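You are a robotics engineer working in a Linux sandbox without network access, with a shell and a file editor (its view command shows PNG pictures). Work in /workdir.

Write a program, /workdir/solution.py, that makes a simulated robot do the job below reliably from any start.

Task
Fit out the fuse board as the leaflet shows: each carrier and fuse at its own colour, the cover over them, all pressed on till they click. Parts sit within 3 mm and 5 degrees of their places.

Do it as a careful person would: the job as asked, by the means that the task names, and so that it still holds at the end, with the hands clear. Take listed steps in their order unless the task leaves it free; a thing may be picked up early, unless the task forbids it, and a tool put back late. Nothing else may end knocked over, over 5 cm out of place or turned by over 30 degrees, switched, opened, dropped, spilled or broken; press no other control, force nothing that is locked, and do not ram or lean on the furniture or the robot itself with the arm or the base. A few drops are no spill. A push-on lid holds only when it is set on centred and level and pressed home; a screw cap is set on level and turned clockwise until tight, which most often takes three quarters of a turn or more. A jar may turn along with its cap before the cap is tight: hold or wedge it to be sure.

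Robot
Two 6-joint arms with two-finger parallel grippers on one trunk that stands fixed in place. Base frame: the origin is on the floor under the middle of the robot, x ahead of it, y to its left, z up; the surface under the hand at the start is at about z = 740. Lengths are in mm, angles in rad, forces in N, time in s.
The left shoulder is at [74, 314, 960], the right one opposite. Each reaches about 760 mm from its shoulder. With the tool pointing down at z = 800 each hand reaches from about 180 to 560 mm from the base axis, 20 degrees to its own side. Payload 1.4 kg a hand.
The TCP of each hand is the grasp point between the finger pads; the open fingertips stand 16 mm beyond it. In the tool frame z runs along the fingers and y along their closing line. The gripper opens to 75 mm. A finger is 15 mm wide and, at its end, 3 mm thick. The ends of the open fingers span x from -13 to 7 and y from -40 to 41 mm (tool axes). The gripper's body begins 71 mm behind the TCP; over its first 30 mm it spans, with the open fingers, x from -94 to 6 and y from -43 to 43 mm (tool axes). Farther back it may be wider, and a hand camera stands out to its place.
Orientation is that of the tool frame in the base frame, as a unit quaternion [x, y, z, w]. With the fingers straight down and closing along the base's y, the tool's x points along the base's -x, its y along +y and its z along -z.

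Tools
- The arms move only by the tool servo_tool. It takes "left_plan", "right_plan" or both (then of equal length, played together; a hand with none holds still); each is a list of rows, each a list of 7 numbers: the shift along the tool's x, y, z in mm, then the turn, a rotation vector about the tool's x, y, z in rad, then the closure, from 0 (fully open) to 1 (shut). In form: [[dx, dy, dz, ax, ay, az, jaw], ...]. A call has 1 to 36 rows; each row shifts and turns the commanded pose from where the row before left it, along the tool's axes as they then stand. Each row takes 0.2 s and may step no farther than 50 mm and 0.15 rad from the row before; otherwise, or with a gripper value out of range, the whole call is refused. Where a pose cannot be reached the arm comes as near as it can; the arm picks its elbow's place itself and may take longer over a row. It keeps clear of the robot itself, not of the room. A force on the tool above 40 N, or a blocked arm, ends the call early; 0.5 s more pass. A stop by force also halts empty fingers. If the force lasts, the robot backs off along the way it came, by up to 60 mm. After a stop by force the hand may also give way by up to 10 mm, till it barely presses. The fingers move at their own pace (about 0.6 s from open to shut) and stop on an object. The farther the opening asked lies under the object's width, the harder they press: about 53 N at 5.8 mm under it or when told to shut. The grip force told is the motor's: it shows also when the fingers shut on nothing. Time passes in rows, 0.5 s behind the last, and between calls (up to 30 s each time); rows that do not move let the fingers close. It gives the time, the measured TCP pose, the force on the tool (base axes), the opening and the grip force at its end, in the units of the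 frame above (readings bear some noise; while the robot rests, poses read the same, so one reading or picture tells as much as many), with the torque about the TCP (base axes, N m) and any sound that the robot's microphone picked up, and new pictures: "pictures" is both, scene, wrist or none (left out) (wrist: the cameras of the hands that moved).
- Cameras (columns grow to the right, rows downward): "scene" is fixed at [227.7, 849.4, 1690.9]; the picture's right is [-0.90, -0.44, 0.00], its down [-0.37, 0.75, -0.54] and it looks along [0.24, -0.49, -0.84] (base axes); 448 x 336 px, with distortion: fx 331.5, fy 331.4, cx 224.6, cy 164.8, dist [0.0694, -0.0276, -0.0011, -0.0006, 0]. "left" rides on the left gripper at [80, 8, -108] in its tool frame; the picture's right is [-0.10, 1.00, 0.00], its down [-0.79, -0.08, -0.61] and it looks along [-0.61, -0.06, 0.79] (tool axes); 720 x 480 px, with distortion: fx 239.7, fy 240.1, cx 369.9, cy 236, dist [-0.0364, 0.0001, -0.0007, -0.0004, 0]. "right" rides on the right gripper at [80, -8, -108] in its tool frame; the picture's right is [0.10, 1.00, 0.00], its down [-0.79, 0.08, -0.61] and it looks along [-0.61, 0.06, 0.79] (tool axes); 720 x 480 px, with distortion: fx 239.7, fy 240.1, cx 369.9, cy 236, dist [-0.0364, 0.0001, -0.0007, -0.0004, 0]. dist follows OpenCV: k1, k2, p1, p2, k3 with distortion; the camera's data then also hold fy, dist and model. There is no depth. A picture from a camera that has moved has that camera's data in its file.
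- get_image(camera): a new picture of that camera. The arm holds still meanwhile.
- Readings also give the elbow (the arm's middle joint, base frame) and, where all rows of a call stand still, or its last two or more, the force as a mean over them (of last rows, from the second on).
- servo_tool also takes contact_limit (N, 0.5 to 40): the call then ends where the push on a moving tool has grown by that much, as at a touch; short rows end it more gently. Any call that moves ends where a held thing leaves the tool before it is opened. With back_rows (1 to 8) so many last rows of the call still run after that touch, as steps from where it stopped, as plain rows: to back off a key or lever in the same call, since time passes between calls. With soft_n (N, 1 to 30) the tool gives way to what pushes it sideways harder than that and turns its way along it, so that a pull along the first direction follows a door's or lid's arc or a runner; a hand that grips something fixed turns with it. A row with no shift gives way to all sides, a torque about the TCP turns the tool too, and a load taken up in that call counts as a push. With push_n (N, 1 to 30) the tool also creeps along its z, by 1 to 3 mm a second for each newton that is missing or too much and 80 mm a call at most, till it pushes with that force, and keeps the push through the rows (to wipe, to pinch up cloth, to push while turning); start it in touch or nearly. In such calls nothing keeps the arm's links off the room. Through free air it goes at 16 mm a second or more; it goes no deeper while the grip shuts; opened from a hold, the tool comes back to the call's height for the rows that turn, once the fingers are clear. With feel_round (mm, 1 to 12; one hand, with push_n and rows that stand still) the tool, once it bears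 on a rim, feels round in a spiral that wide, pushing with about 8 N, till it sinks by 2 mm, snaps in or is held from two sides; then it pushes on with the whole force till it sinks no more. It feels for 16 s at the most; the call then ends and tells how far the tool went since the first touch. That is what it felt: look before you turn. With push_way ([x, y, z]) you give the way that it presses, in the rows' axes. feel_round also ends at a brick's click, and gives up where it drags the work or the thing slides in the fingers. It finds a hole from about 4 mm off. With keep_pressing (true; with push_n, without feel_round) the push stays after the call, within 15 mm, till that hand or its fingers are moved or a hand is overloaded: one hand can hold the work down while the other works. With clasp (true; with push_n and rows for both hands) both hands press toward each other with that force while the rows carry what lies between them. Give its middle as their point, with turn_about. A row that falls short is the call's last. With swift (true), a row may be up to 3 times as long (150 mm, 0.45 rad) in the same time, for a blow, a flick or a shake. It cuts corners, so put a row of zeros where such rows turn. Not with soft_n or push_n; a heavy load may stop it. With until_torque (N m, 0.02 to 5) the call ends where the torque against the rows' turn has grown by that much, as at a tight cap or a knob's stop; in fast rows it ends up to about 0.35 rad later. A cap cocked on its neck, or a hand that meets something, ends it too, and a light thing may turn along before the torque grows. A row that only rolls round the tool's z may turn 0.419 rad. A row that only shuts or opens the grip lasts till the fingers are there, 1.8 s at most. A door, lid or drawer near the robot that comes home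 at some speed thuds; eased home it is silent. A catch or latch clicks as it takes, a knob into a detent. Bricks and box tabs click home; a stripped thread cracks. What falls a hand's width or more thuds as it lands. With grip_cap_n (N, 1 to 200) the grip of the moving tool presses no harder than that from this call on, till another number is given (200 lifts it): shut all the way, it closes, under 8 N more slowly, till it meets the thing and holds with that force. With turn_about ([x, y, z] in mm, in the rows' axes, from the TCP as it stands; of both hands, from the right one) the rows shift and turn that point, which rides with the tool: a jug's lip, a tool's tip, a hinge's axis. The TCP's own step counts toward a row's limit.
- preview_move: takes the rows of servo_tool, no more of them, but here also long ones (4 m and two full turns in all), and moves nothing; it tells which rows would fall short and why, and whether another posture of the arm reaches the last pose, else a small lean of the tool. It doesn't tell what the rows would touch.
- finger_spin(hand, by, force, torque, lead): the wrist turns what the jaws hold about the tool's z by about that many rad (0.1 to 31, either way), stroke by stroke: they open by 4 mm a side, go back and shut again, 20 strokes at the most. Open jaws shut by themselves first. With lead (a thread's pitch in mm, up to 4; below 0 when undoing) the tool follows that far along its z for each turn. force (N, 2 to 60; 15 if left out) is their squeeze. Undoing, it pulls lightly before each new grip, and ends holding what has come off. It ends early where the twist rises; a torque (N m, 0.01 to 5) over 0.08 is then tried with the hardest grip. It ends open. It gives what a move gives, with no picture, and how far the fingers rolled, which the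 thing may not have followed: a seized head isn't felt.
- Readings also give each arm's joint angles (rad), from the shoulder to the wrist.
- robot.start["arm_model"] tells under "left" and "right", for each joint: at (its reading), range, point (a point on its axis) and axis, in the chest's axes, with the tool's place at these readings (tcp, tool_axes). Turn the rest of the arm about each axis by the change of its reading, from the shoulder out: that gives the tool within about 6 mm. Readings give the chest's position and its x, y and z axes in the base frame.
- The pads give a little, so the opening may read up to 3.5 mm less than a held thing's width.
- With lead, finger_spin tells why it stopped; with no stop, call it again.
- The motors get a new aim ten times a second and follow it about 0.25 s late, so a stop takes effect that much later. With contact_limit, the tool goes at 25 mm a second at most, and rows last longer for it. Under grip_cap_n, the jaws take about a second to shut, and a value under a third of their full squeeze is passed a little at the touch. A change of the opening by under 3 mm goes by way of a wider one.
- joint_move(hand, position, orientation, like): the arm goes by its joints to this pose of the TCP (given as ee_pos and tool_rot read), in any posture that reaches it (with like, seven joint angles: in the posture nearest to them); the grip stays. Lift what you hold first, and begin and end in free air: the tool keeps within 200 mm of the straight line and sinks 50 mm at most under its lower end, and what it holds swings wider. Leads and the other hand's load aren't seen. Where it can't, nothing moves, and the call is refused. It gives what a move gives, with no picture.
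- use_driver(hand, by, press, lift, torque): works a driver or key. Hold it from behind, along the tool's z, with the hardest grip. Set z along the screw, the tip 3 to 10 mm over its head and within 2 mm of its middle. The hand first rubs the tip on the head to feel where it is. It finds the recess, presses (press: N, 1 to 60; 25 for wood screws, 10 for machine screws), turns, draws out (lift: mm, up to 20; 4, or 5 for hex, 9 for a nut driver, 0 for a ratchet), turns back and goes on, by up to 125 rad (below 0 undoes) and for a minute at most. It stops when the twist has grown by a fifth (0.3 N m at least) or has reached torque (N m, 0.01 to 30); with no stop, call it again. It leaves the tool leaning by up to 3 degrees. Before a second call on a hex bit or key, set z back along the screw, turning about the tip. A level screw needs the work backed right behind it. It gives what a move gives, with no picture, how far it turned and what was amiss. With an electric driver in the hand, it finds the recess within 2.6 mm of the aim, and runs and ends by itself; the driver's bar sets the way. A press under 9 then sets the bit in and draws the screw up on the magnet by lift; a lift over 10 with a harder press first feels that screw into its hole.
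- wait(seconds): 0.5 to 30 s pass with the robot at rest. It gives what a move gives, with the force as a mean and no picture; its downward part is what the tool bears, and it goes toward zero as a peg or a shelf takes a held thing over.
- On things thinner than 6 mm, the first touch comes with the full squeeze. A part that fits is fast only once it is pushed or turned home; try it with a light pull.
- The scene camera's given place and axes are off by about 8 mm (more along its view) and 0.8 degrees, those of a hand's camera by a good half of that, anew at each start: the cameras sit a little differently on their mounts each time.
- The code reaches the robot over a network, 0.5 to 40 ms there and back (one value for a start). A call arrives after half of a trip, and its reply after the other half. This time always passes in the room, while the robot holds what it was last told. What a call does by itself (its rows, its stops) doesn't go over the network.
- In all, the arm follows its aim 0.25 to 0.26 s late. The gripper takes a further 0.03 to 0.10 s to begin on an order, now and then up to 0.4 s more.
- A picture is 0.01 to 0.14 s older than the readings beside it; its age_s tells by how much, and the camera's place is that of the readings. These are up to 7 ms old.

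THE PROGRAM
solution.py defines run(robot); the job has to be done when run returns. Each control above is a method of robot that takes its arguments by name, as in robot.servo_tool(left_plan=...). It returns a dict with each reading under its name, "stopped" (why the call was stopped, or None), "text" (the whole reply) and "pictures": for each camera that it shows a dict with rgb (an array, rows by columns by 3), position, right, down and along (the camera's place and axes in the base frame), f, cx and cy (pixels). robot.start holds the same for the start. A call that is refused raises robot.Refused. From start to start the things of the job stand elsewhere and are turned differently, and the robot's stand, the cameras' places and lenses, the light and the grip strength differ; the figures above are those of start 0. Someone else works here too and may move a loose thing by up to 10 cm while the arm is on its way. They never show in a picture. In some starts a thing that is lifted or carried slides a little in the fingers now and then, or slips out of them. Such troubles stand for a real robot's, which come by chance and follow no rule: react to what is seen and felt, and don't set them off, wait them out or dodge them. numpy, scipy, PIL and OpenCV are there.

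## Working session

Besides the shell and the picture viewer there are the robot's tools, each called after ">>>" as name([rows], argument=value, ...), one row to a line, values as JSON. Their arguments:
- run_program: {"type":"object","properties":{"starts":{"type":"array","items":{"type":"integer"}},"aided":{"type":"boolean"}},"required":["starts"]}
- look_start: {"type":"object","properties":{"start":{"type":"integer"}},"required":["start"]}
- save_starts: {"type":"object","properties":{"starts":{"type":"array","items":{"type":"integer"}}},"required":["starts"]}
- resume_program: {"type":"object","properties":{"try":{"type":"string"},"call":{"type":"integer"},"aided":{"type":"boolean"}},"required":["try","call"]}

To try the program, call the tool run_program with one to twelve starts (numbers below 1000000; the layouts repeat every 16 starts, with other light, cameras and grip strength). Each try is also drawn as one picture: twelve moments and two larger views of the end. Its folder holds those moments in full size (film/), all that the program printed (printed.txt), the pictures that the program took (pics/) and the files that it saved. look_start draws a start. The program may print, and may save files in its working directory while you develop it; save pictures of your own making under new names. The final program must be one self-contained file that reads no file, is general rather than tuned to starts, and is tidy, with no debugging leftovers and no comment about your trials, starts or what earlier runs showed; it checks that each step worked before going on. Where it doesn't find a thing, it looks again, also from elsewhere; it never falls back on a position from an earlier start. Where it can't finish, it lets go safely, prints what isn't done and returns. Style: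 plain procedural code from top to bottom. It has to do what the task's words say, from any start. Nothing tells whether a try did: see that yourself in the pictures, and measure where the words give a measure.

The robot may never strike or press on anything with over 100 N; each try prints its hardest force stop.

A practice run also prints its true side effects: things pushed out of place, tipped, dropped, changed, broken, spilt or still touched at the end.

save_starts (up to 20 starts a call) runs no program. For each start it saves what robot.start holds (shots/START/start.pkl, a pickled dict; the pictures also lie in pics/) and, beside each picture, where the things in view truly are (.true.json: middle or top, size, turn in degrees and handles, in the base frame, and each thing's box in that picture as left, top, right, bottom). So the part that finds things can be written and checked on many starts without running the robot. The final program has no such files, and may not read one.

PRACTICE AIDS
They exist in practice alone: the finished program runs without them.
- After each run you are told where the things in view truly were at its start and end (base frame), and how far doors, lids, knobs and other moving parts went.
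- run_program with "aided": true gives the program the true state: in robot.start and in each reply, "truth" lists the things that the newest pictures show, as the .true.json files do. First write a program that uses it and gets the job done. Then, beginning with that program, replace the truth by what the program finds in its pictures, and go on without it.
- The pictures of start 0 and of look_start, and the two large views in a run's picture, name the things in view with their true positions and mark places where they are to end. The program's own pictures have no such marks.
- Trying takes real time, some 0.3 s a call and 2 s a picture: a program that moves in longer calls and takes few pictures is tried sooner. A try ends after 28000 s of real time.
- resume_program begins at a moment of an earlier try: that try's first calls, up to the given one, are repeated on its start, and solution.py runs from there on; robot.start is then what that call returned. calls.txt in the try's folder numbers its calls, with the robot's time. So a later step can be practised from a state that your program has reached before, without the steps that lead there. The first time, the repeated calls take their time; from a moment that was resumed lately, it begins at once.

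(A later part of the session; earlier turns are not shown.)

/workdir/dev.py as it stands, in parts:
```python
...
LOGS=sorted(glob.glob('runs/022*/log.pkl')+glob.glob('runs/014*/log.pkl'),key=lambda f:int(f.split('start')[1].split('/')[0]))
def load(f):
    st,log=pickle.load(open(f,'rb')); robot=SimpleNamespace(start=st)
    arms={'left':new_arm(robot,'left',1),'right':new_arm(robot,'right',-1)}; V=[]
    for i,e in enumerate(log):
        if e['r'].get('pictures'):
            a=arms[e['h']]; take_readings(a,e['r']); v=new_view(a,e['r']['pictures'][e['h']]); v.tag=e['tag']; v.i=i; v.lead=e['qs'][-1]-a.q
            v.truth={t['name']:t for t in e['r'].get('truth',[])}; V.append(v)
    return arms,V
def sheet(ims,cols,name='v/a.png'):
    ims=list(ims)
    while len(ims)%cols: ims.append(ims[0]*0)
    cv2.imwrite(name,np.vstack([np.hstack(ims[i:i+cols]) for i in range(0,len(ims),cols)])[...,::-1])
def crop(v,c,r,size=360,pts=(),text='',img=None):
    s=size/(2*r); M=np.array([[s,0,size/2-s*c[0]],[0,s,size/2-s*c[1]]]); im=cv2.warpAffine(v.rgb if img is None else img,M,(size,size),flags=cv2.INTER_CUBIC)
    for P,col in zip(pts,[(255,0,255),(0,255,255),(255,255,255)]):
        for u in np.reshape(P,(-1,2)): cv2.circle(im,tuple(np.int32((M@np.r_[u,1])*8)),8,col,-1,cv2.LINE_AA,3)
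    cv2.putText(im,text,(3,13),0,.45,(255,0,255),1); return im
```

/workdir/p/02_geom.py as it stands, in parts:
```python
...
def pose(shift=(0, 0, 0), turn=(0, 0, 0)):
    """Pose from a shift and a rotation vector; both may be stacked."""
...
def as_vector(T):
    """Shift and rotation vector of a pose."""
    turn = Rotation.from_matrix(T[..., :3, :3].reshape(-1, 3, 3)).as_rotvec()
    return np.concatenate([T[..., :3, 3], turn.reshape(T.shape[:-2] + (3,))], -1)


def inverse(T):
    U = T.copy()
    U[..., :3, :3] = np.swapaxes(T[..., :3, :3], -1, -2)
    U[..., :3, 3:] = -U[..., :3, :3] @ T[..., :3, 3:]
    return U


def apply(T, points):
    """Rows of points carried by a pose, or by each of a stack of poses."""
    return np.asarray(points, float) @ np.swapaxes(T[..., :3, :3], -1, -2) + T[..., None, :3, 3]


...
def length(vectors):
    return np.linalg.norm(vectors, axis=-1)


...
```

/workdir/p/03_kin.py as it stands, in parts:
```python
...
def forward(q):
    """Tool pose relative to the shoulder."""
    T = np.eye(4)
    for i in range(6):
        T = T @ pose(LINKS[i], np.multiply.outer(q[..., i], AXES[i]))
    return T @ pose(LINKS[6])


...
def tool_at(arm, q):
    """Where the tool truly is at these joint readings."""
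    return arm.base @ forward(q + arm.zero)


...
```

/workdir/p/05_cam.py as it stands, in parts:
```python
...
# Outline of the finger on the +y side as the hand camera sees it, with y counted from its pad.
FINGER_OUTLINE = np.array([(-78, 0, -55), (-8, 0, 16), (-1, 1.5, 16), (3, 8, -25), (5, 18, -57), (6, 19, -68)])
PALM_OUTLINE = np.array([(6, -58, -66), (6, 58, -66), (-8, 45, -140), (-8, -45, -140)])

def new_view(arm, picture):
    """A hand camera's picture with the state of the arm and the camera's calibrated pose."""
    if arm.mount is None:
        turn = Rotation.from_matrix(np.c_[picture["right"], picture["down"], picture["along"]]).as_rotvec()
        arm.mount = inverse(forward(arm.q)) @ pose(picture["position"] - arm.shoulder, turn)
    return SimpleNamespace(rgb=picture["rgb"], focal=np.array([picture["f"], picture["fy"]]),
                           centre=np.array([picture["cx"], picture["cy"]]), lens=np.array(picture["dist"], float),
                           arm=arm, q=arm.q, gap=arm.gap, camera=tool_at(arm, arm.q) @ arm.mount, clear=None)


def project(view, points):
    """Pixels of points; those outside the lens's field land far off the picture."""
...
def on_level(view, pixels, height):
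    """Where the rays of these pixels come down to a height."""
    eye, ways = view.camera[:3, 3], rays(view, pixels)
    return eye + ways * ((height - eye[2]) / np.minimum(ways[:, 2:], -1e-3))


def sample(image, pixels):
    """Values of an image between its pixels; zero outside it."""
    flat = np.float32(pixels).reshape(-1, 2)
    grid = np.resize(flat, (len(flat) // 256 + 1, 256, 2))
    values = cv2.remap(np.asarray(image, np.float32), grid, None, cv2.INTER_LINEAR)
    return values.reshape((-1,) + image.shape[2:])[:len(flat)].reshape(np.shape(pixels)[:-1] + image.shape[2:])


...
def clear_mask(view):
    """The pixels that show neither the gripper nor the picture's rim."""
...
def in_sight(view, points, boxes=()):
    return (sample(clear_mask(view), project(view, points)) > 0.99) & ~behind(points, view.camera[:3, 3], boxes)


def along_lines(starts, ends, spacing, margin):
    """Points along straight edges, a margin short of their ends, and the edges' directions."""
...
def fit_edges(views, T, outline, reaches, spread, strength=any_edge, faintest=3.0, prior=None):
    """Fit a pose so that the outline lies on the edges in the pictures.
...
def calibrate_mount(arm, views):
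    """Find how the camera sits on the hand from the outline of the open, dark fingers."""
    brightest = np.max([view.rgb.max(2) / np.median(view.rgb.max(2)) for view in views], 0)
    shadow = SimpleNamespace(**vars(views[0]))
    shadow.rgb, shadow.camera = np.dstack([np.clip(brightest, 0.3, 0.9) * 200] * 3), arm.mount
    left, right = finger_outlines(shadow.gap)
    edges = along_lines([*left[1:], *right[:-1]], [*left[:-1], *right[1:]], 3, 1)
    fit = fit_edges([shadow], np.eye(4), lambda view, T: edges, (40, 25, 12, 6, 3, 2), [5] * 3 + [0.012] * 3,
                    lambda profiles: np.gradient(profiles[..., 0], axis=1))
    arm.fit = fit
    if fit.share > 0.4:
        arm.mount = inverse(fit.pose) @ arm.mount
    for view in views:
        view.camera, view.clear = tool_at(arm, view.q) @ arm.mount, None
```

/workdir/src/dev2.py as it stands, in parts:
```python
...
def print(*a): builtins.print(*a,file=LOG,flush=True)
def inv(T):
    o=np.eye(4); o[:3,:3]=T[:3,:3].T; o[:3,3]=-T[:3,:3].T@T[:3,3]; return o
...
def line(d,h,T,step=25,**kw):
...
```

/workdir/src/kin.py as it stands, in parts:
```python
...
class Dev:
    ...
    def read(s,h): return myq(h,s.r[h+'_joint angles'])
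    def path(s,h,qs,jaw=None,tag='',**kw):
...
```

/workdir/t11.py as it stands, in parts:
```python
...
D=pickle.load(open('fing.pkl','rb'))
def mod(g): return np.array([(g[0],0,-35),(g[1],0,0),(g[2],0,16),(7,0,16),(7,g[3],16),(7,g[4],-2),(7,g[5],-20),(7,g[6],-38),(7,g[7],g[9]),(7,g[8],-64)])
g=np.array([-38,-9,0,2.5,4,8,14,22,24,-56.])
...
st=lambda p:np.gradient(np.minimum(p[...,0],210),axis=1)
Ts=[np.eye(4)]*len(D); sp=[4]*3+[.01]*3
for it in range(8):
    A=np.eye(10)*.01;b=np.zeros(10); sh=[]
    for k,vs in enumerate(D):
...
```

View /workdir/v/a.png

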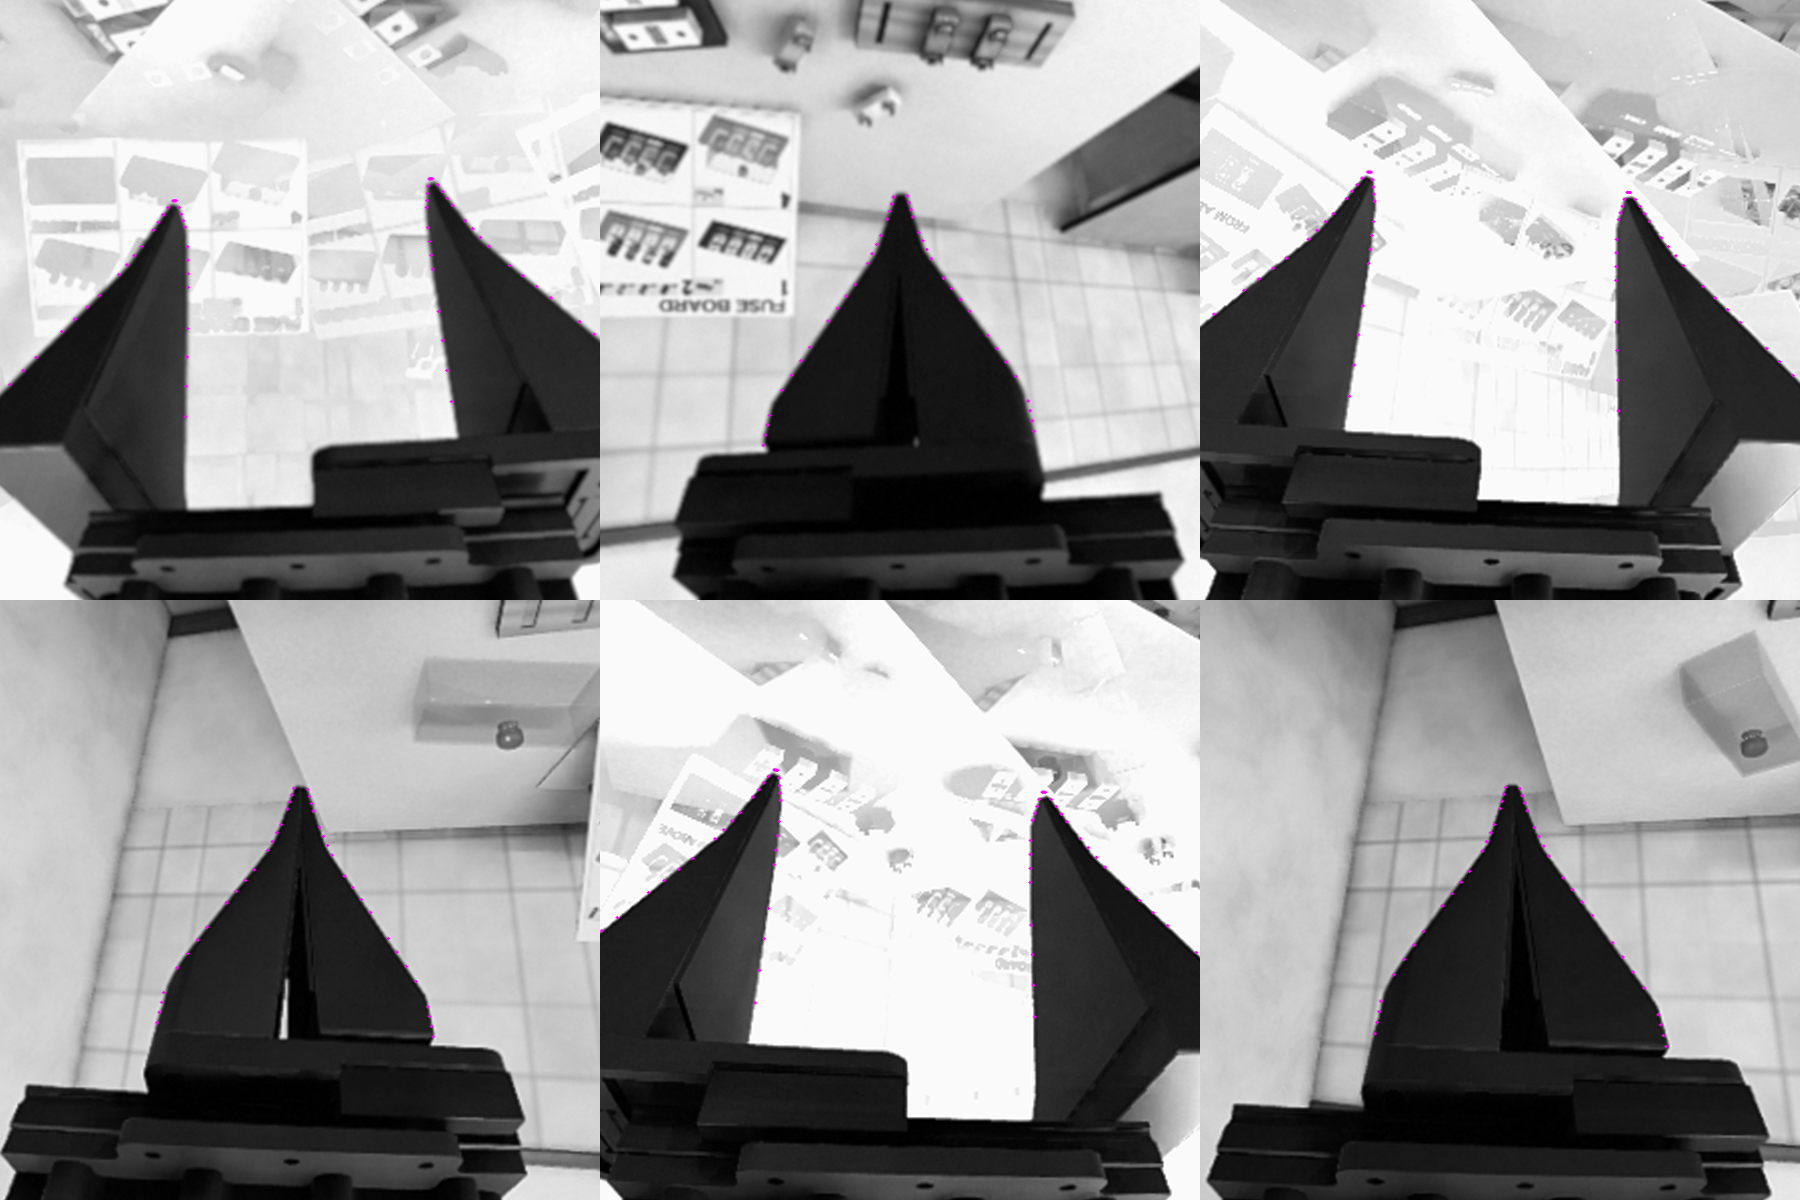

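```bash
cd /workdir; python3 - <<'E'
s=open('t11.py').read()
a=s.index('def mod(g)'); b=s.index('def pts')
s=s[:a]+"""def mod(g): return np.array([(g[0],0,-35),(g[1],0,0),(g[2],0,16),(g[10],0,16),(g[10],g[3],16),(g[11],g[4],g[13]),(g[11],g[5],g[14]),(g[12],g[6],-38),(g[12],g[7],g[9]),(g[12],g[8],-63)])
g=np.array([-42,-19,-5.5,1.8,4,8,16.5,23,23,-55.,3,5,6,-5,-18])
"""+s[b:]
s=s.replace('np.eye(10)*.01','np.eye(15)*.5').replace('np.zeros(10)','np.zeros(15)').replace('np.eye(10)','np.eye(15)').replace('(6,10)','(6,15)').replace('range(8)','range(14)').replace("sp=[4]*3+[.01]*3","sp=[3.3]*3+[.005]*3")
open('t11.py','w').write(s)
E
python3 t11.py | tail -4
```

```text
[-41.67 -19.29  -5.29   2.     1.75   6.21  16.36  22.93  22.92 -54.16   5.43   7.17   7.59  12.29 -13.09] 0.8998724489795916 0.8482142857142857
[-41.66 -19.28  -5.27   2.05   1.76   6.21  16.35  22.93  22.92 -54.15   5.43   7.17   7.6   12.23 -13.09] 0.9001913265306124 0.8571428571428571
[-41.65 -19.29  -5.27   2.08   1.77   6.21  16.35  22.93  22.93 -54.16   5.43   7.17   7.6   12.16 -13.1 ] 0.9005102040816327 0.8571428571428571
[ 0.17 -0.99 -1.15  1.64 -1.32  0.05] [3.08 2.97 3.57 3.58 5.   3.92] [-0.13 -1.15 -1.43  3.89 -0.8  -0.46] [3.51 3.22 5.4  6.48 4.35 5.33] [ 6.87  8.07 10.89 14.05 12.92 10.24]
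```

```bash
cd /workdir; python3 - <<'E'
s=open('p/05_cam.py').read()
a=s.index('FINGER_OUTLINE ='); b=s.index('def new_view')
s=s[:a]+"""FINGER_OUTLINE = np.array([(-58, 0, -60), (-42, 0, -35), (-19.3, 0, 0), (-5.3, 0, 16), (5.4, 0, 16), (5.4, 1.5, 16),
                           (7.2, 6.2, -13), (7.6, 23, -54), (7.6, 23, -64)])
PALM_OUTLINE = np.array([(9, -62, -62), (9, 62, -62), (-10, 42, -125), (-10, -42, -125)])


"""+s[b:]
s=s.replace("edges = along_lines([*left[1:], *right[:-1]], [*left[:-1], *right[1:]], 3, 1)","edges = along_lines([*left[2:], *right[1:-1]], [*left[1:-1], *right[2:]], 5, 0.5)")
s=s.replace("[5] * 3 + [0.012] * 3","[4] * 3 + [0.005] * 3").replace("np.clip(brightest, 0.3, 0.9)","np.minimum(brightest, 1.05)")
s=s.replace("camera=tool_at(arm, arm.q) @ arm.mount, clear=None)","camera=tool_at(arm, arm.q) @ arm.mount, clear=None,\n                           balanced=None)")
s+='''# ---------------------------------------------------------------- colours

# Hue, its tolerance (degrees) and least saturation, once the table has been made grey.
TINTS = {"green": (130, 35, 0.3), "yellow": (52, 10, 0.42), "red": (358, 13, 0.45), "blue": (222, 20, 0.55),
         "brown": (24, 9, 0.6)}


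def balanced(view):
    """The picture in multiples of the table's colour."""
    if view.balanced is None:
        rows, columns = np.nonzero(clear_mask(view)[::8, ::8])
        x, y, _ = on_level(view, np.c_[columns, rows] * 8.0, 0).T
        shown = view.rgb[rows * 8, columns * 8]
        table = (x > 300) & (x < 900) & (abs(y - 200) < 500) & (shown.max(1) > 0.6 * np.percentile(shown.max(1), 80))
        view.table = np.maximum(np.median(shown[table] if table.sum() > 30 else shown, 0), 1).astype(np.float32)
        view.balanced = view.rgb / view.table
    return view.balanced


def tinted(view, colour):
    hue, tolerance, least = TINTS[colour]
    h, s, v = cv2.split(cv2.cvtColor(balanced(view), cv2.COLOR_RGB2HSV))
    return (abs((h - hue + 180) % 360 - 180) < tolerance) & (s > least) & (s * v > 0.12) & (clear_mask(view) > 0)


def patches(view, colour):
    """Middles and areas of the patches of one colour."""
    _, _, stats, middles = cv2.connectedComponentsWithStats(np.uint8(tinted(view, colour)))
    big = 1 + np.flatnonzero(stats[1:, cv2.CC_STAT_AREA] >= 6)
    return middles[big], stats[big, cv2.CC_STAT_AREA]


'''
open('p/05_cam.py','w').write(s)
E
cat > p/06_board.py <<'E'
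# ---------------------------------------------------------------- the board

# The board's frame lies on the table under the middle of the four blocks, x from green to blue.
BLOCK_X = np.array([-81.0, -27.0, 27.0, 81.0])
BLOCK_TOP, PLATE_TOP, LABEL_Y = 36.7, 18.7, -58.25
MARKS = np.array([(x, 0, BLOCK_TOP) for x in BLOCK_X] + [(x, LABEL_Y, PLATE_TOP) for x in BLOCK_X])


def rectangle(middle, half_x, half_y, spacing, solid):
    """Rows of edge point, direction, and whether a wall drops away under the edge."""
    corners = middle + np.array([(-1, -1, 0), (1, -1, 0), (1, 1, 0), (-1, 1, 0)]) * [half_x, half_y, 0]
    points, ways = along_lines(corners, np.roll(corners, -1, 0), spacing, 3)
    return np.c_[points, ways, np.full(len(points), solid)]


BOARD_EDGES = np.vstack([rectangle(mark, 17.1, 38.1, 8, 1) for mark in MARKS[:4]]
                        + [rectangle(mark, 12.8, 6.8, 8, 0) for mark in MARKS[:4]]
                        + [rectangle(mark, 23.15, 10.65, 8, 0) for mark in MARKS[4:]]
                        + [rectangle(np.array([0, -9.5, PLATE_TOP]), 124.3, 65, 10, 1)])


def board_boxes(T):
    return ([box(T, (x - 18, -39, 0), (x + 18, 39, BLOCK_TOP - 0.2)) for x in BLOCK_X]
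            + [box(T, (-125, -75, 0), (125, 56, PLATE_TOP - 0.2))])


def fit_board(view, T, reaches, boxes=()):
    """Edge fit of the board; None unless most of what should be seen of it is seen."""
    def outline(view, T):
        points, ways, solid = BOARD_EDGES[:, :3], BOARD_EDGES[:, 3:6], BOARD_EDGES[:, 6] > 0
        eye = (inverse(T) @ view.camera)[:3, 3]
        wall_in_view = solid & (((eye - points) * np.cross(ways, Z)).sum(1) > 0)
        keep = ~wall_in_view & in_sight(view, apply(T, points), [*board_boxes(T), *boxes])
        return points[keep], ways[keep]

    fit = fit_edges([view], T, outline, reaches, [15] * 3 + [0.06] * 3, faintest=4.0)
    return fit if fit.hits > 50 and fit.share > 0.6 else None


def search_board(view, boxes=()):
    """Find the board anywhere in a picture by its rows of coloured stripes and labels."""
    middles = [patches(view, colour)[0] for colour in COLOURS]
    guesses = {}
    for first, second in itertools.combinations(range(8), 2):
        if first // 4 != second // 4 or not (len(middles[first % 4]) and len(middles[second % 4])):
            continue
        for a, b in itertools.product(*(on_level(view, middles[i % 4], MARKS[i, 2]) for i in (first, second))):
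            scale = length(b - a) / length(MARKS[second] - MARKS[first])
            if 0.65 < scale < 1.5:
                T = pose(a, Z * np.arctan2(*(b - a)[1::-1]))
                expected = project(view, apply(T, (MARKS - MARKS[first]) * scale))
                pairs = tuple((i, j) for i in range(8) for j, miss in enumerate(length(middles[i % 4] - expected[i]))
                              if miss < 0.3 * length(expected[1] - expected[2]))
                guesses[pairs] = T @ pose(-MARKS[first])
    fits = []
    for pairs in sorted(guesses, key=lambda pairs: -len(dict(pairs)))[:12]:
        if len(dict(pairs)) < 3 or any(fit.share > 0.8 for fit in fits):
            break
        marks, pixels = MARKS[[i for i, _ in pairs]], [middles[i % 4][j] for i, j in pairs]

        def shifted(x):
            return view.camera @ pose(x[:3] * 60, x[3:] * 0.08) @ inverse(view.camera) @ guesses[pairs]

        x = least_squares(lambda x: np.r_[(project(view, apply(shifted(x), marks)) - pixels).ravel(), x],
                          np.zeros(6), loss="soft_l1", max_nfev=25).x
        fit = fit_board(view, shifted(x), (6, 4, 3, 2, 2), boxes)
        if fit and fit.pose[2, 2] > 0.97 and abs(fit.pose[2, 3]) < 80:
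            fits.append(fit)
    return max(fits, key=lambda fit: fit.hits, default=None)


E
cat > t12.py <<'E'
from dev import *
import time
O={}
for f in LOGS:
    arms,V=load(f); o=[]; t=time.time()
    for h,a in arms.items():
        a.nominal=a.mount; calibrate_mount(a,[v for v in V if v.tag=='survey' and v.arm is a]); o.append(f'{a.fit.share:.2f}')
    for v in V:
        v.camera=tool_at(v.arm,v.q)@v.arm.mount; v.fit=search_board(v); o.append(v.tag[:2]+(f'{v.fit.share*100:.0f}' if v.fit else '-'))
    print(f[9:-8],' '.join(o),round(time.time()-t))
    for v in V: v.rgb=v.clear=v.balanced=None
    for a in arms.values(): a.robot=a.reply=None
    O[f]=arms,V
pickle.dump(O,open('boards.pkl','wb'))
E
python3 t12.py
```

```text
start1 0.92 0.85 su71 su74 su75 su80 su75 su67 su69 bo91 bo95 bo97 ye- bl- cl86 cl- sh72 bo87 bo95 bo98 bo86 re94 gr89 re81 gr- bl- ye- sh80 4
start2 0.86 0.86 su100 su87 su76 su85 su69 su- su63 bo94 bo99 bo95 ye86 bl85 cl94 cl- sh64 bo94 bo94 bo100 bo99 re100 gr98 re92 gr- bl- ye99 sh91 3
start3 0.83 0.86 su67 su71 su69 su- su73 su- su- bo86 bo91 bo81 ye- bl- cl77 cl- sh66 bo90 bo98 bo94 bo61 re- gr93 re- gr89 bl97 ye- sh71 4
start4 0.86 0.87 su91 su77 su70 su77 su76 su67 su64 bo98 bo99 bo100 ye96 bl98 cl94 cl63 sh- bo97 bo94 bo99 bo86 re92 gr- re83 gr83 bl- ye84 sh79 3
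start5 0.88 0.87 su- su90 su78 su76 su83 su75 su75 bo100 bo100 bo96 ye81 bl87 cl69 cl- sh84 bo100 bo92 bo100 bo93 re99 gr- re85 gr99 bl- ye- sh92 3
start6 0.88 0.88 su- su73 su73 su- su64 su67 su68 bo85 bo93 bo90 ye80 bl86 cl85 cl- sh67 bo90 bo94 bo98 bo82 re84 gr- re87 gr83 bl81 ye- sh80 4
start8 0.88 0.86 su99 su94 su92 su97 su86 su81 su71 bo94 bo97 bo90 ye- bl- cl82 cl77 sh- bo100 bo100 bo97 bo98 re91 gr- re97 gr99 bl100 ye- sh96 3
start9 0.86 0.87 su- su93 su89 su90 su85 su82 su79 bo94 bo100 bo98 ye85 bl- cl91 cl- sh- bo100 bo99 bo98 bo87 re90 gr- re85 gr- bl- ye- sh- 3
start10 0.84 0.90 su91 su86 su83 su89 su72 su- su- bo93 bo97 bo100 ye94 bl- cl93 cl- sh- bo100 bo98 bo99 bo93 re100 gr96 re81 gr77 bl91 ye- sh90 3
start11 0.91 0.90 su97 su87 su86 su93 su67 su69 su- bo94 bo96 bo95 ye- bl- cl- cl- sh- bo99 bo96 bo100 bo99 re96 gr- re87 gr91 bl- ye- sh92 3
start12 0.85 0.83 su- su80 su74 su73 su71 su69 su- bo85 bo91 bo93 ye80 bl83 cl87 cl- sh70 bo98 bo93 bo98 bo88 re- gr65 re90 gr95 bl90 ye- sh81 4
start13 0.90 0.84 su87 su71 su72 su90 su- su- su67 bo82 bo87 bo88 ye- bl- cl91 cl- sh78 bo98 bo100 bo94 bo95 re89 gr- re99 gr99 bl93 ye- sh84 3
start14 0.87 0.87 su- su75 su77 su66 su70 su67 su- bo82 bo90 bo94 ye- bl- cl78 cl76 sh- bo95 bo95 bo91 bo79 re60 gr- re- gr83 bl81 ye- sh76 4
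start15 0.81 0.88 su97 su98 su96 su96 su69 su- su- bo76 bo88 bo87 ye- bl- cl93 cl- sh- bo98 bo100 bo91 bo98 re86 gr- re99 gr100 bl99 ye- sh98 3
```

```bash
cd /workdir; cat > t13.py <<'E'
from dev import *
O=pickle.load(open('boards.pkl','rb'))
def adj(T):
    R=T[:3,:3]; return np.block([[R,np.cross(T[:3,3],R.T).T],[0*R,R]])
def grav(q):
    a2=q[:,1];a3=a2+q[:,2];a4=a3+q[:,3]; t4=1.2*np.sin(a4); t3=t4+4.5*np.sin(a3-.24); t2=t3+8*np.sin(a2); return np.c_[0*a2,t2,t3,t4,0*a2,0*a2]
SP=np.r_[20,20,20,.03,.03,.03,1e-5,.03,.03,.08,.03,.08,[.002]*6,[.2]*6]
for h in ('left','right'):
  P=[];Rs=[]
  for f,(arms,V) in O.items():
    a=arms[h]; t=[v.truth['slate fuse board'] for v in V if 'slate fuse board' in v.truth][0]
    B=pose([*t['centre'][:2],0],Z*np.radians(t['yaw']))@pose(Y*9.5); W=[v for v in V if v.fit and v.arm is a]
    q=np.array([v.q for v in W]); L=np.array([v.lead for v in W]).clip(-.035,.035); S=np.array([inverse(v.camera)@v.fit.pose for v in W]); Ws=[]
    for v,s in zip(W,S):
        A=adj(inverse(s)); Ws.append(np.linalg.inv(np.linalg.cholesky(np.linalg.inv(v.fit.information)*9+A@np.diag(np.r_[[.5]*3,[.003]*3]**2)@A.T)))
    Lm=np.linalg.cholesky(a.fit.information/4).T
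    def err(x):
        x=x*np.r_[SP,1,1,1,.003,.003,.003]; C=pose(x[:3])@a.base@pose(turn=x[3:6])@forward(q+x[6:12]+x[12:18]*grav(q)-x[18:24]*L)@pose(x[24:27],x[27:])@a.mount
        return as_vector(inverse(C@S)@B),x
    def res(x):
        e,y=err(x); return np.r_[np.einsum('nij,nj->ni',Ws,e).ravel(),x[:24],Lm@y[24:]]
    r=least_squares(res,np.zeros(30),loss='soft_l1',f_scale=2); e,x=err(r.x); P.append(x)
    print(f[9:-8].ljust(8),len(W),x[:3].round(0),(x[3:12]*1000).round(0),'g',(x[13:16]*1000).round(1),'l',x[18:24],'chi',np.sqrt((r.fun[:-30]**2).mean()).round(2))
  P=np.array(P)*np.r_[1,1,1,[1000]*15,[1]*9,[1000]*3]; print(h,P.mean(0),'\n',P.std(0))
E
python3 t13.py
```

```text
start1   12 [ 3. -1. -8.] [ -1. -25.  -1.  -0.  -9.  -5.  25. -12. -35.] g [1.5 0.7 1.1] l [ 0.09 -0.01 -0.    0.13 -0.08  0.18] chi 9.47
start2   13 [ 4.  4. -5.] [ -3. -28.  -7.  -0.   5.   2.  23.  -6. -35.] g [0.8 1.  0.9] l [ 0.51  0.03  0.01  0.24 -0.01  0.1 ] chi 0.54
start3   11 [-21.  13.   4.] [   1.   -2.   -9.   -0.  -50.   64. -106.   21.  -36.] g [ 2.2 -1.1 -2.6] l [ 0.13  0.35 -0.04  0.68 -0.15  0.14] chi 12.15
start4   13 [ 6. -5. -9.] [ -5. -27.  -7.  -0.   3. -30.  65. -38.  28.] g [2.2 1.5 1.1] l [ 0.14 -0.1  -0.4   0.01 -0.13  0.07] chi 1.39
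start5   11 [-10.   3.  -5.] [  2. -22.  -5.  -0. -13.   8. -36.   3. -18.] g [1.1 0.3 0.6] l [ 0.38  0.01  0.06  0.11 -0.06  0.1 ] chi 0.57
start6   11 [ 9. -2. -6.] [  0. -12.  -0.   0.   2. -21.  72. -11.  23.] g [0.7 1.5 1.7] l [ 0.47  0.04 -0.09  0.15 -0.04  0.04] chi 0.55
start8   13 [-6. -1. -5.] [ -3. -20.   5.   0.  -1.  -7. -13.   2.  -2.] g [0.7 1.7 1.9] l [ 0.4   0.01 -0.03  0.23  0.02  0.08] chi 0.5
start9   9 [-7. -2. -3.] [  3. -12.   3.   0.  -9.  -6. -16. -13. -46.] g [1.  0.5 1.6] l [ 0.29 -0.04 -0.08  0.07  0.06  0.08] chi 0.6
start10  14 [ 4. -2. -6.] [  2. -23.   2.   0.   1.  -7.  27.  -7.  -9.] g [1.  1.5 5.8] l [0.19 0.04 0.05 0.06 0.   0.2 ] chi 0.87
start11  12 [ 4. -4. -8.] [ -4. -32.  11.   0.  18. -11.  41.  12.  41.] g [0.2 0.1 3.9] l [ 0.37  0.04 -0.03  0.2  -0.05  0.1 ] chi 0.61
start12  12 [-4.  4. -0.] [ -1.  -6. -14.  -0.   9.  -4.  -6. -26. -45.] g [-0.4 -0.4  0.2] l [ 0.39 -0.01 -0.16 -0.05 -0.2   0.1 ] chi 16.16
start13  13 [-12.   8.  -5.] [ -9. -10.   3.   0. -14.   3. -43.  41.  21.] g [0.9 0.6 0.9] l [ 0.31  0.05  0.12 -0.07 -0.03  0.09] chi 0.69
start14  11 [-3.  3. -3.] [ -1.  -7.  -4.  -0. -23.   2.  -8.   0.  -8.] g [1.5 1.1 0.9] l [ 0.38  0.04 -0.01 -0.04 -0.05  0.12] chi 1.09
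start15  13 [13.  2. -8.] [ -4. -19.  17.   0.   7. -15.  77.  24. -64.] g [0.6 1.1 2.2] l [ 0.44  0.01 -0.08  0.04 -0.03  0.12] chi 0.56
left [ -1.51   1.37  -4.75  -1.65 -17.51  -0.43   0.    -5.31  -2.03   7.21  -0.57 -13.09   0.     1.     0.72   1.46   0.    -0.     0.32   0.03  -0.05   0.13  -0.05   0.11   0.09   0.03  -0.18   0.72   0.64   0.6 ] 
 [ 8.95  4.63  3.43  3.17  8.97  7.93  0.   16.24 20.6  48.63 19.84 30.94  0.    0.67  0.78  1.81  0.    0.    0.13  0.1   0.12  0.18  0.07  0.04  0.06  0.06  0.12  1.82  1.35  2.97]
start1   8 [ 6.  1. -8.] [ 13. -16.  -5.  -0.  14. -16.  61.  11. -43.] g [ 0.8 -0.6  0. ] l [ 0.42  0.02  0.04 -0.15  0.01  0.15] chi 0.48
start2   9 [ 12.  -1. -18.] [  2. -26.  -5.  -0. -14. -21.  94. -10.  17.] g [1.7 1.2 0.7] l [ 0.33  0.06 -0.01 -0.01 -0.04  0.11] chi 0.78
start3   6 [  6.   2. -12.] [ 10. -45.   6.   0.   2.   9.  53.  34.  45.] g [1.7 0.  0. ] l [ 0.34 -0.    0.03 -0.   -0.12  0.11] chi 0.76
start4   10 [ 3. -8. -9.] [  7. -16.  -2.  -0.   6. -16.  34.  -5. 109.] g [ 0.7 -0.2  0.5] l [ 0.36  0.   -0.15  0.13  0.01 -0.04] chi 27.61
start5   10 [-7. -2. -6.] [  0. -30.  -8.  -0.  -3.   8. -21. -32. -28.] g [0.9 1.5 0.7] l [0.43 0.06 0.04 0.03 0.1  0.09] chi 1.11
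start6   10 [ 13.  -4. -11.] [  2. -13.  13.   0. -22.  -9.  58.  15.  11.] g [1.5 0.9 0.7] l [ 0.35 -0.   -0.04 -0.04  0.13  0.04] chi 0.67
start8   8 [11. -8. -7.] [  1. -33.   3.   0.  -5.  21.  28. -32. 118.] g [ 0.9  0.6 -0.1] l [ 0.36  0.02  0.05 -0.01 -0.03  0.07] chi 1.26
start9   8 [-2. -5. -4.] [  4.  -9.  -8.  -0.   4. -13.   7. -27.   9.] g [ 0.8 -0.1  0.4] l [0.36 0.02 0.   0.08 0.04 0.12] chi 0.49
start10  6 [ -1.  -2. -10.] [ 10. -27.   8.   0.   4.  -1.   2.   8. -73.] g [ 0.8 -0.1  0.1] l [ 0.32 -0.   -0.02  0.05 -0.09  0.08] chi 0.35
start11  5 [-7. -6. -8.] [ 10. -32.  12.   0.   6.  -6. -14.  21.  52.] g [ 1.3 -0.1 -0. ] l [ 0.31  0.02  0.   -0.07 -0.06  0.09] chi 1.21
start12  9 [10. -2. -7.] [ -1. -15.  -3.  -0.   2. -15.  56. -14.  19.] g [0.5 1.2 0.9] l [ 0.41  0.1   0.09  0.18 -0.    0.06] chi 0.56
start13  6 [ 13.   2. -10.] [ -8. -19.  -3.  -0.  20. -45. 142.  16. -24.] g [ 0.9 -1.  -0.3] l [ 0.33  0.16  0.01 -0.17 -0.23  0.15] chi 0.95
start14  7 [-4. -2. -9.] [ 10. -17.   3.   0.  -9.  -2.  -4.  -3.   0.] g [1.1 0.1 0. ] l [ 0.28  0.02 -0.03  0.1   0.02  0.11] chi 0.93
start15  5 [ 7. -5. -5.] [  2. -19. -14.  -0. -14.  14.  20. -60.  16.] g [1.7 0.5 0. ] l [0.41 0.1  0.11 0.14 0.04 0.29] chi 0.57
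right [  4.23  -2.91  -8.85   4.42 -22.66  -0.14  -0.    -0.51  -6.6   36.98  -5.51  16.2   -0.     1.11   0.28   0.26  -0.    -0.     0.36   0.04   0.01   0.02  -0.02   0.1    0.05   0.    -0.05  -0.04   0.76   0.1 ] 
 [ 7.1   3.19  3.25  5.67  9.43  7.63  0.   11.01 16.24 43.03 24.66 50.91  0.    0.38  0.71  0.36  0.    0.    0.04  0.05  0.06  0.1   0.09  0.07  0.06  0.04  0.04  1.31  1.55  1.9 ]
```

```bash
cd /workdir; python3 - <<'E'
s=open('p/06_board.py').read()
s=s.replace("""    return fit if fit.hits > 50 and fit.share > 0.6 else None
""","""    marks = apply(fit.pose, MARKS + [0, 0, 0.3] + np.outer(np.arange(8) // 4, [0, -8.5, 0]))
    right = [sample(tinted(view, COLOURS[i % 4]), project(view, marks[i]) + CORNERS[::2, :2]).max() > 0.3
             for i in np.flatnonzero(in_sight(view, marks, [*board_boxes(fit.pose), *boxes]))]
    return fit if fit.hits > 50 and fit.share > 0.62 and 2 * sum(right) >= len(right) else None
""")
s+='''def calibrate(world, views):
    """Fit both arms' base poses and joint zeros, and the board's pose, to sightings of the board."""
    spread = np.array([12, 6, 10, 0.008, 0.025, 0.01, 0.015, 0.02, 0.07, 0.03, 0.06, 0.003, 0.003, 0.003])
    sightings = []
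    for arm in world.arms:
        own = [view for view in views if view.arm is arm]
        weights = []
        for view in own:
            T = inverse(view.board)
            lever = np.block([[T[:3, :3], np.cross(T[:3, 3], T[:3, :3].T).T], [np.zeros((3, 3)), T[:3, :3]]])
            play = lever * [0.7, 0.7, 0.7, 0.003, 0.003, 0.003]
            weights.append(np.linalg.inv(np.linalg.cholesky(9 * np.linalg.inv(view.information) + play @ play.T)))
        sightings.append((np.reshape([view.q for view in own], (-1, 6)),
                          np.reshape([view.board for view in own], (-1, 4, 4)), np.reshape(weights, (-1, 6, 6))))

    def misses(x):
        world.board = pose([*x[:2] * 10, 0], Z * x[2] / 30)
        result = [x[3:]]
        for arm, errors, (q, seen, weights) in zip(world.arms, x[3:].reshape(2, -1) * spread, sightings):
            arm.base = pose(arm.shoulder - TABLE_HEIGHT * Z + errors[:3], errors[3:6])
            arm.zero, arm.mount = np.r_[0, errors[6:11]], pose(turn=errors[11:]) @ arm.finger_mount
            miss = as_vector(inverse(tool_at(arm, q) @ arm.mount @ seen) @ world.board) if len(q) else q
            result.append(np.einsum("nij,nj->ni", weights, miss).ravel())
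        return np.concatenate(result)

    nearest = min(views, key=lambda view: length(view.board[:3, 3]))
    T = nearest.camera @ nearest.board
    x = np.r_[T[:2, 3] / 10, np.arctan2(T[1, 0], T[0, 0]) * 30, np.zeros(2 * len(spread))]
    for loss in ("soft_l1", "cauchy"):
        x = least_squares(misses, x, loss=loss, f_scale=3, max_nfev=30).x
    world.misses = misses(x)


'''
open('p/06_board.py','w').write(s)
s=open('p/05_cam.py').read()
s=s.replace("""    if fit.share > 0.4:
        arm.mount = inverse(fit.pose) @ arm.mount
""","""    arm.mount = arm.finger_mount = inverse(fit.pose) @ arm.mount if fit.share > 0.4 else arm.mount
""")
open('p/05_cam.py','w').write(s)
E
cat >> dev.py <<'E'
def ready(f):
    "calibrated views; truth mapped into the calibrated frame"
    arms,V=load(f); c='cal/'+f.split('/')[1]+'.pkl'; os.makedirs('cal',exist_ok=True); w=SimpleNamespace(arms=list(arms.values()))
    if not os.path.exists(c):
        for a in w.arms: calibrate_mount(a,[v for v in V if v.tag=='survey' and v.arm is a])
        W=[]
        for v in V:
            v.camera=tool_at(v.arm,v.q)@v.arm.mount
            if v.tag in('survey','board'):
                fit=search_board(v)
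                if fit: v.board=inverse(v.camera)@fit.pose; v.information=fit.information; W.append(v)
        calibrate(w,W); print(f,len(W),np.sqrt((w.misses[28:]**2).mean()).round(2),[(a.zero*1000).round() for a in w.arms])
        pickle.dump((w.board,[(a.base,a.zero,a.mount) for a in w.arms]),open(c,'wb'))
    w.board,A=pickle.load(open(c,'rb'))
    for a,(b,z,m) in zip(w.arms,A): a.base,a.zero,a.mount=b,z,m
    t=[v.truth['slate fuse board'] for v in V if 'slate fuse board' in v.truth][0]
    w.G=w.board@inverse(pose([*t['centre'][:2],0],Z*np.radians(t['yaw']))@pose(Y*9.5))
    for v in V:
        v.camera=tool_at(v.arm,v.q)@v.arm.mount; v.clear=v.balanced=None
        v.true={n:w.G@pose(np.array(t['centre'])-740*Z,Z*np.radians(t['yaw'])) for n,t in v.truth.items()}
    return w,V
E
cat > t14.py <<'E'
from dev import *
ims=[]
for f in LOGS:
    w,V=ready(f)
    v=V[[1,2,5,9,10,12,22,25][len(ims)%8]]; im=v.rgb//2
    for c,col in zip(TINTS,[(0,255,0),(255,255,0),(255,0,0),(0,90,255),(255,0,255)]): im[tinted(v,c)]=col
    im[clear_mask(v)==0]+=np.uint8([0,60,60]); ims.append(cv2.resize(im,None,fx=.66,fy=.66,interpolation=cv2.INTER_AREA))
sheet(ims[:12],4)
E
python3 t14.py
```

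```text
runs/014_start1/log.pkl 14 1.04 [array([  0.,  25.,  -8.,  18., -12., -34.]), array([  0.,  16., -10.,  46.,   8., -40.])]
runs/022_start2/log.pkl 13 0.97 [array([  0.,  15.,  11.,  19.,  -5., -32.]), array([  0.,  13.,   2.,  62., -10.,  26.])]
runs/014_start3/log.pkl 10 2.46 [array([  0.,  10., -26., -59.,  24., -15.]), array([ 0., 21., 18., 43., 22., 53.])]
runs/022_start4/log.pkl 13 0.99 [array([  0.,  19.,  -4.,  47., -35.,  34.]), array([  0.,  14.,   1.,  14.,  -8., 114.])]
runs/022_start5/log.pkl 11 0.86 [array([  0.,   8.,   4., -41.,   5., -19.]), array([  0.,  12.,   7., -16., -33., -22.])]
runs/022_start6/log.pkl 12 1.05 [array([  0.,  10.,   9.,  51., -14.,  19.]), array([ 0., 11., -2., 38., 16., 13.])]
runs/022_start8/log.pkl 14 1.25 [array([  0.,   8.,   4., -15.,   4.,   3.]), array([  0.,  15.,  10.,  28., -32., 120.])]
runs/022_start9/log.pkl 13 0.78 [array([  0.,   6.,  -7., -19., -15., -49.]), array([  0.,  13., -13.,   2., -27.,  12.])]
runs/022_start10/log.pkl 12 0.98 [array([  0.,  17.,  -1.,  28.,  -6., -11.]), array([  0.,   6.,   9.,  -9.,   3., -66.])]
runs/022_start11/log.pkl 13 1.15 [array([ 0., 19., -7., 41., 13., 42.]), array([  0.,  17.,  -1., -23.,  16.,  60.])]
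runs/022_start12/log.pkl 12 0.97 [array([  0.,  10.,  10., -14., -30., -41.]), array([  0.,  15.,   6.,  37., -16.,  23.])]
runs/022_start13/log.pkl 12 1.13 [array([  0.,  10.,  -9., -44.,  43.,  28.]), array([  0.,  12., -20., 113.,  28., -15.])]
runs/022_start14/log.pkl 12 1.13 [array([  0.,   7.,   0., -14.,  -1.,  -8.]), array([  0.,   8.,  -1., -14.,  -9.,  -0.])]
runs/022_start15/log.pkl 12 1.02 [array([  0.,  12.,  -7.,  78.,  23., -60.]), array([  0.,  -2.,   5.,  38., -62.,  33.])]
```

View /workdir/v/a.png

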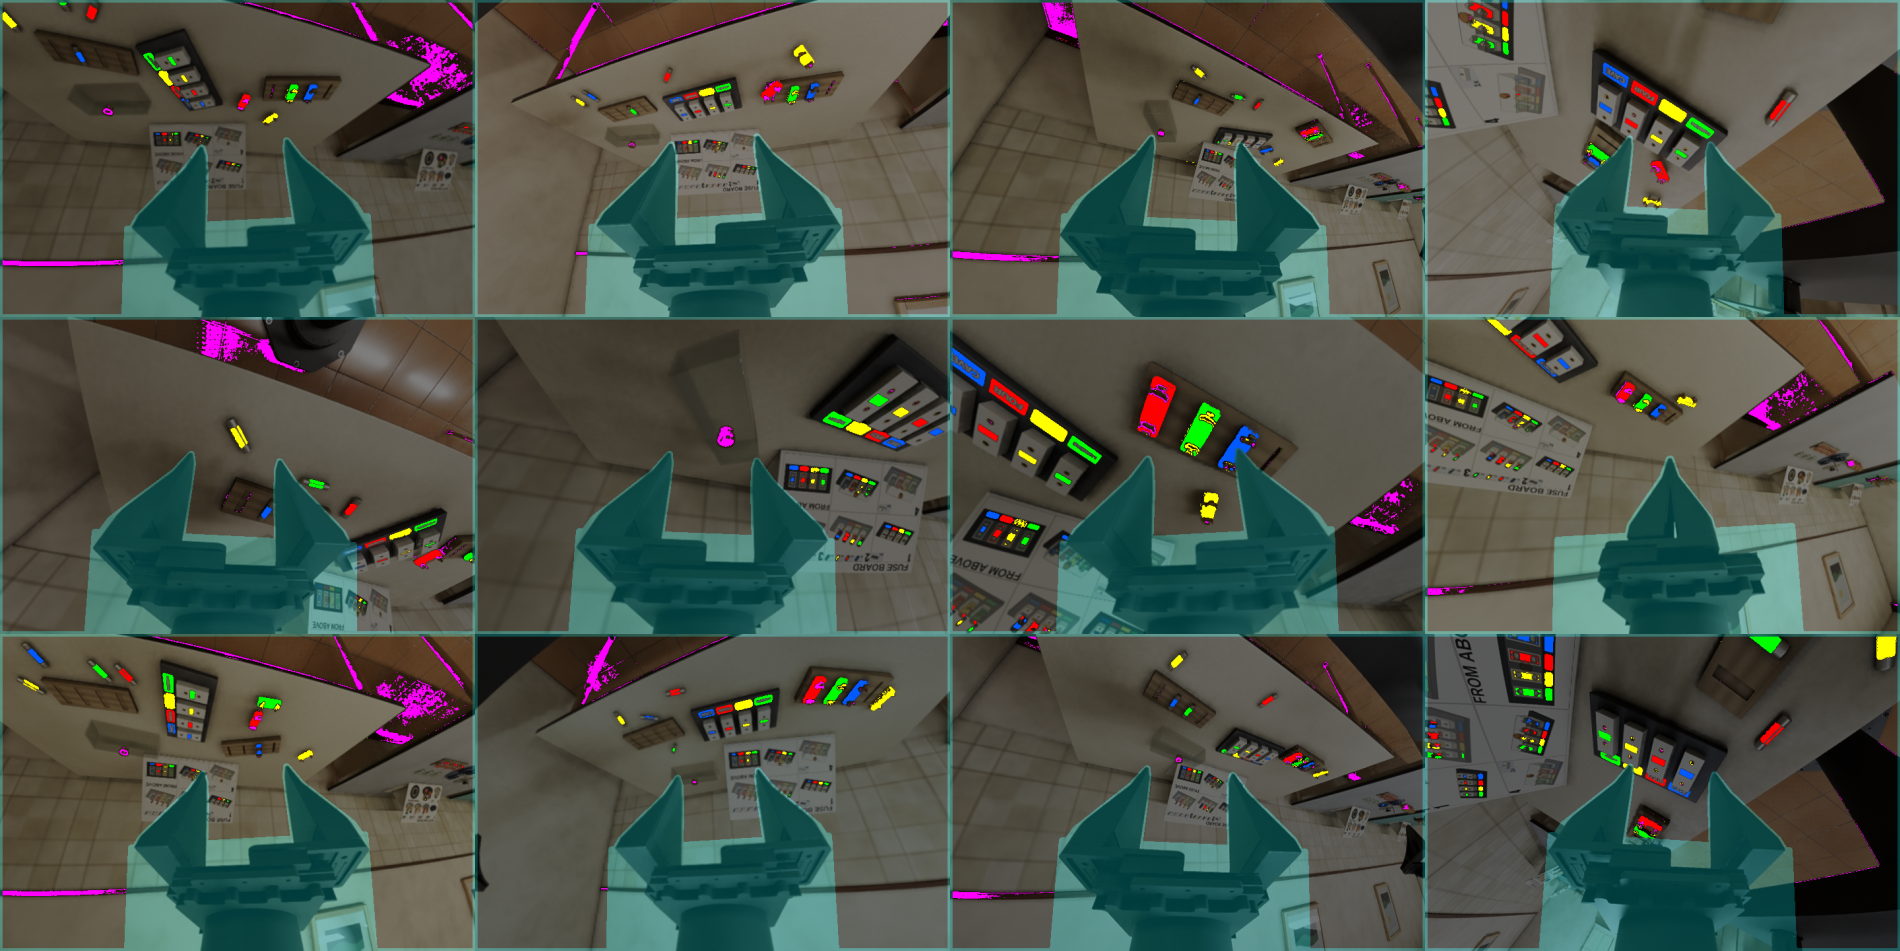

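```bash
cd /workdir; cat > t15.py <<'E'
from dev import *
def anchored(f,tags):
    arms,V=load(f); o=[]
    for v in V:
        if v.tag in tags and v.arm.name=='left':
            fit=search_board(v)
            if fit:
                v.camera=inverse(fit.pose)@v.camera; fit=fit_board(v,np.eye(4),(2,2),[box(np.eye(4),(12,-36,0),(42,36,72))]); v.camera=inverse(fit.pose)@v.camera; o.append(v)
    return o
if __name__=='__main__':
  V=anchored('runs/010_start0/log.pkl',['seat'])+anchored('runs/013_start0/log.pkl',['fseat'])[1:3]
  T=pose([27,0,43.7],Z*np.pi/2); ims=[]
  B=[((-34,-13,-7),(34,13,7))]
  for s in (-1,1):
    B+=[((s*17,-10,7),(s*23,10,13)),((s*26.5,-5,7),(s*28.5,5,19))]+[((s*17,t*9,11),(s*23,t*11.5,20)) for t in (-1,1)]
  for v in V[:8]:
    c=project(v,T[:3,3]); r=240*48/length(v.camera[:3,3]-T[:3,3]); im=crop(v,c,r,480)
    for lo,hi in B:
        U,h=box(T,lo,hi); P=np.int32(((project(v,apply(U,CORNERS*h))-c)*240/r+240)*8)
        for i in range(8):
            for k in (1,2,4):
                if not i&k: cv2.line(im,tuple(P[i]),tuple(P[i|k]),(0,255,255),1,cv2.LINE_AA,3)
    ims.append(cv2.addWeighted(im,.45,crop(v,c,r,480),.55,0))
  sheet(ims,4)
E
python3 t15.py
```

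```text
(no output)
```

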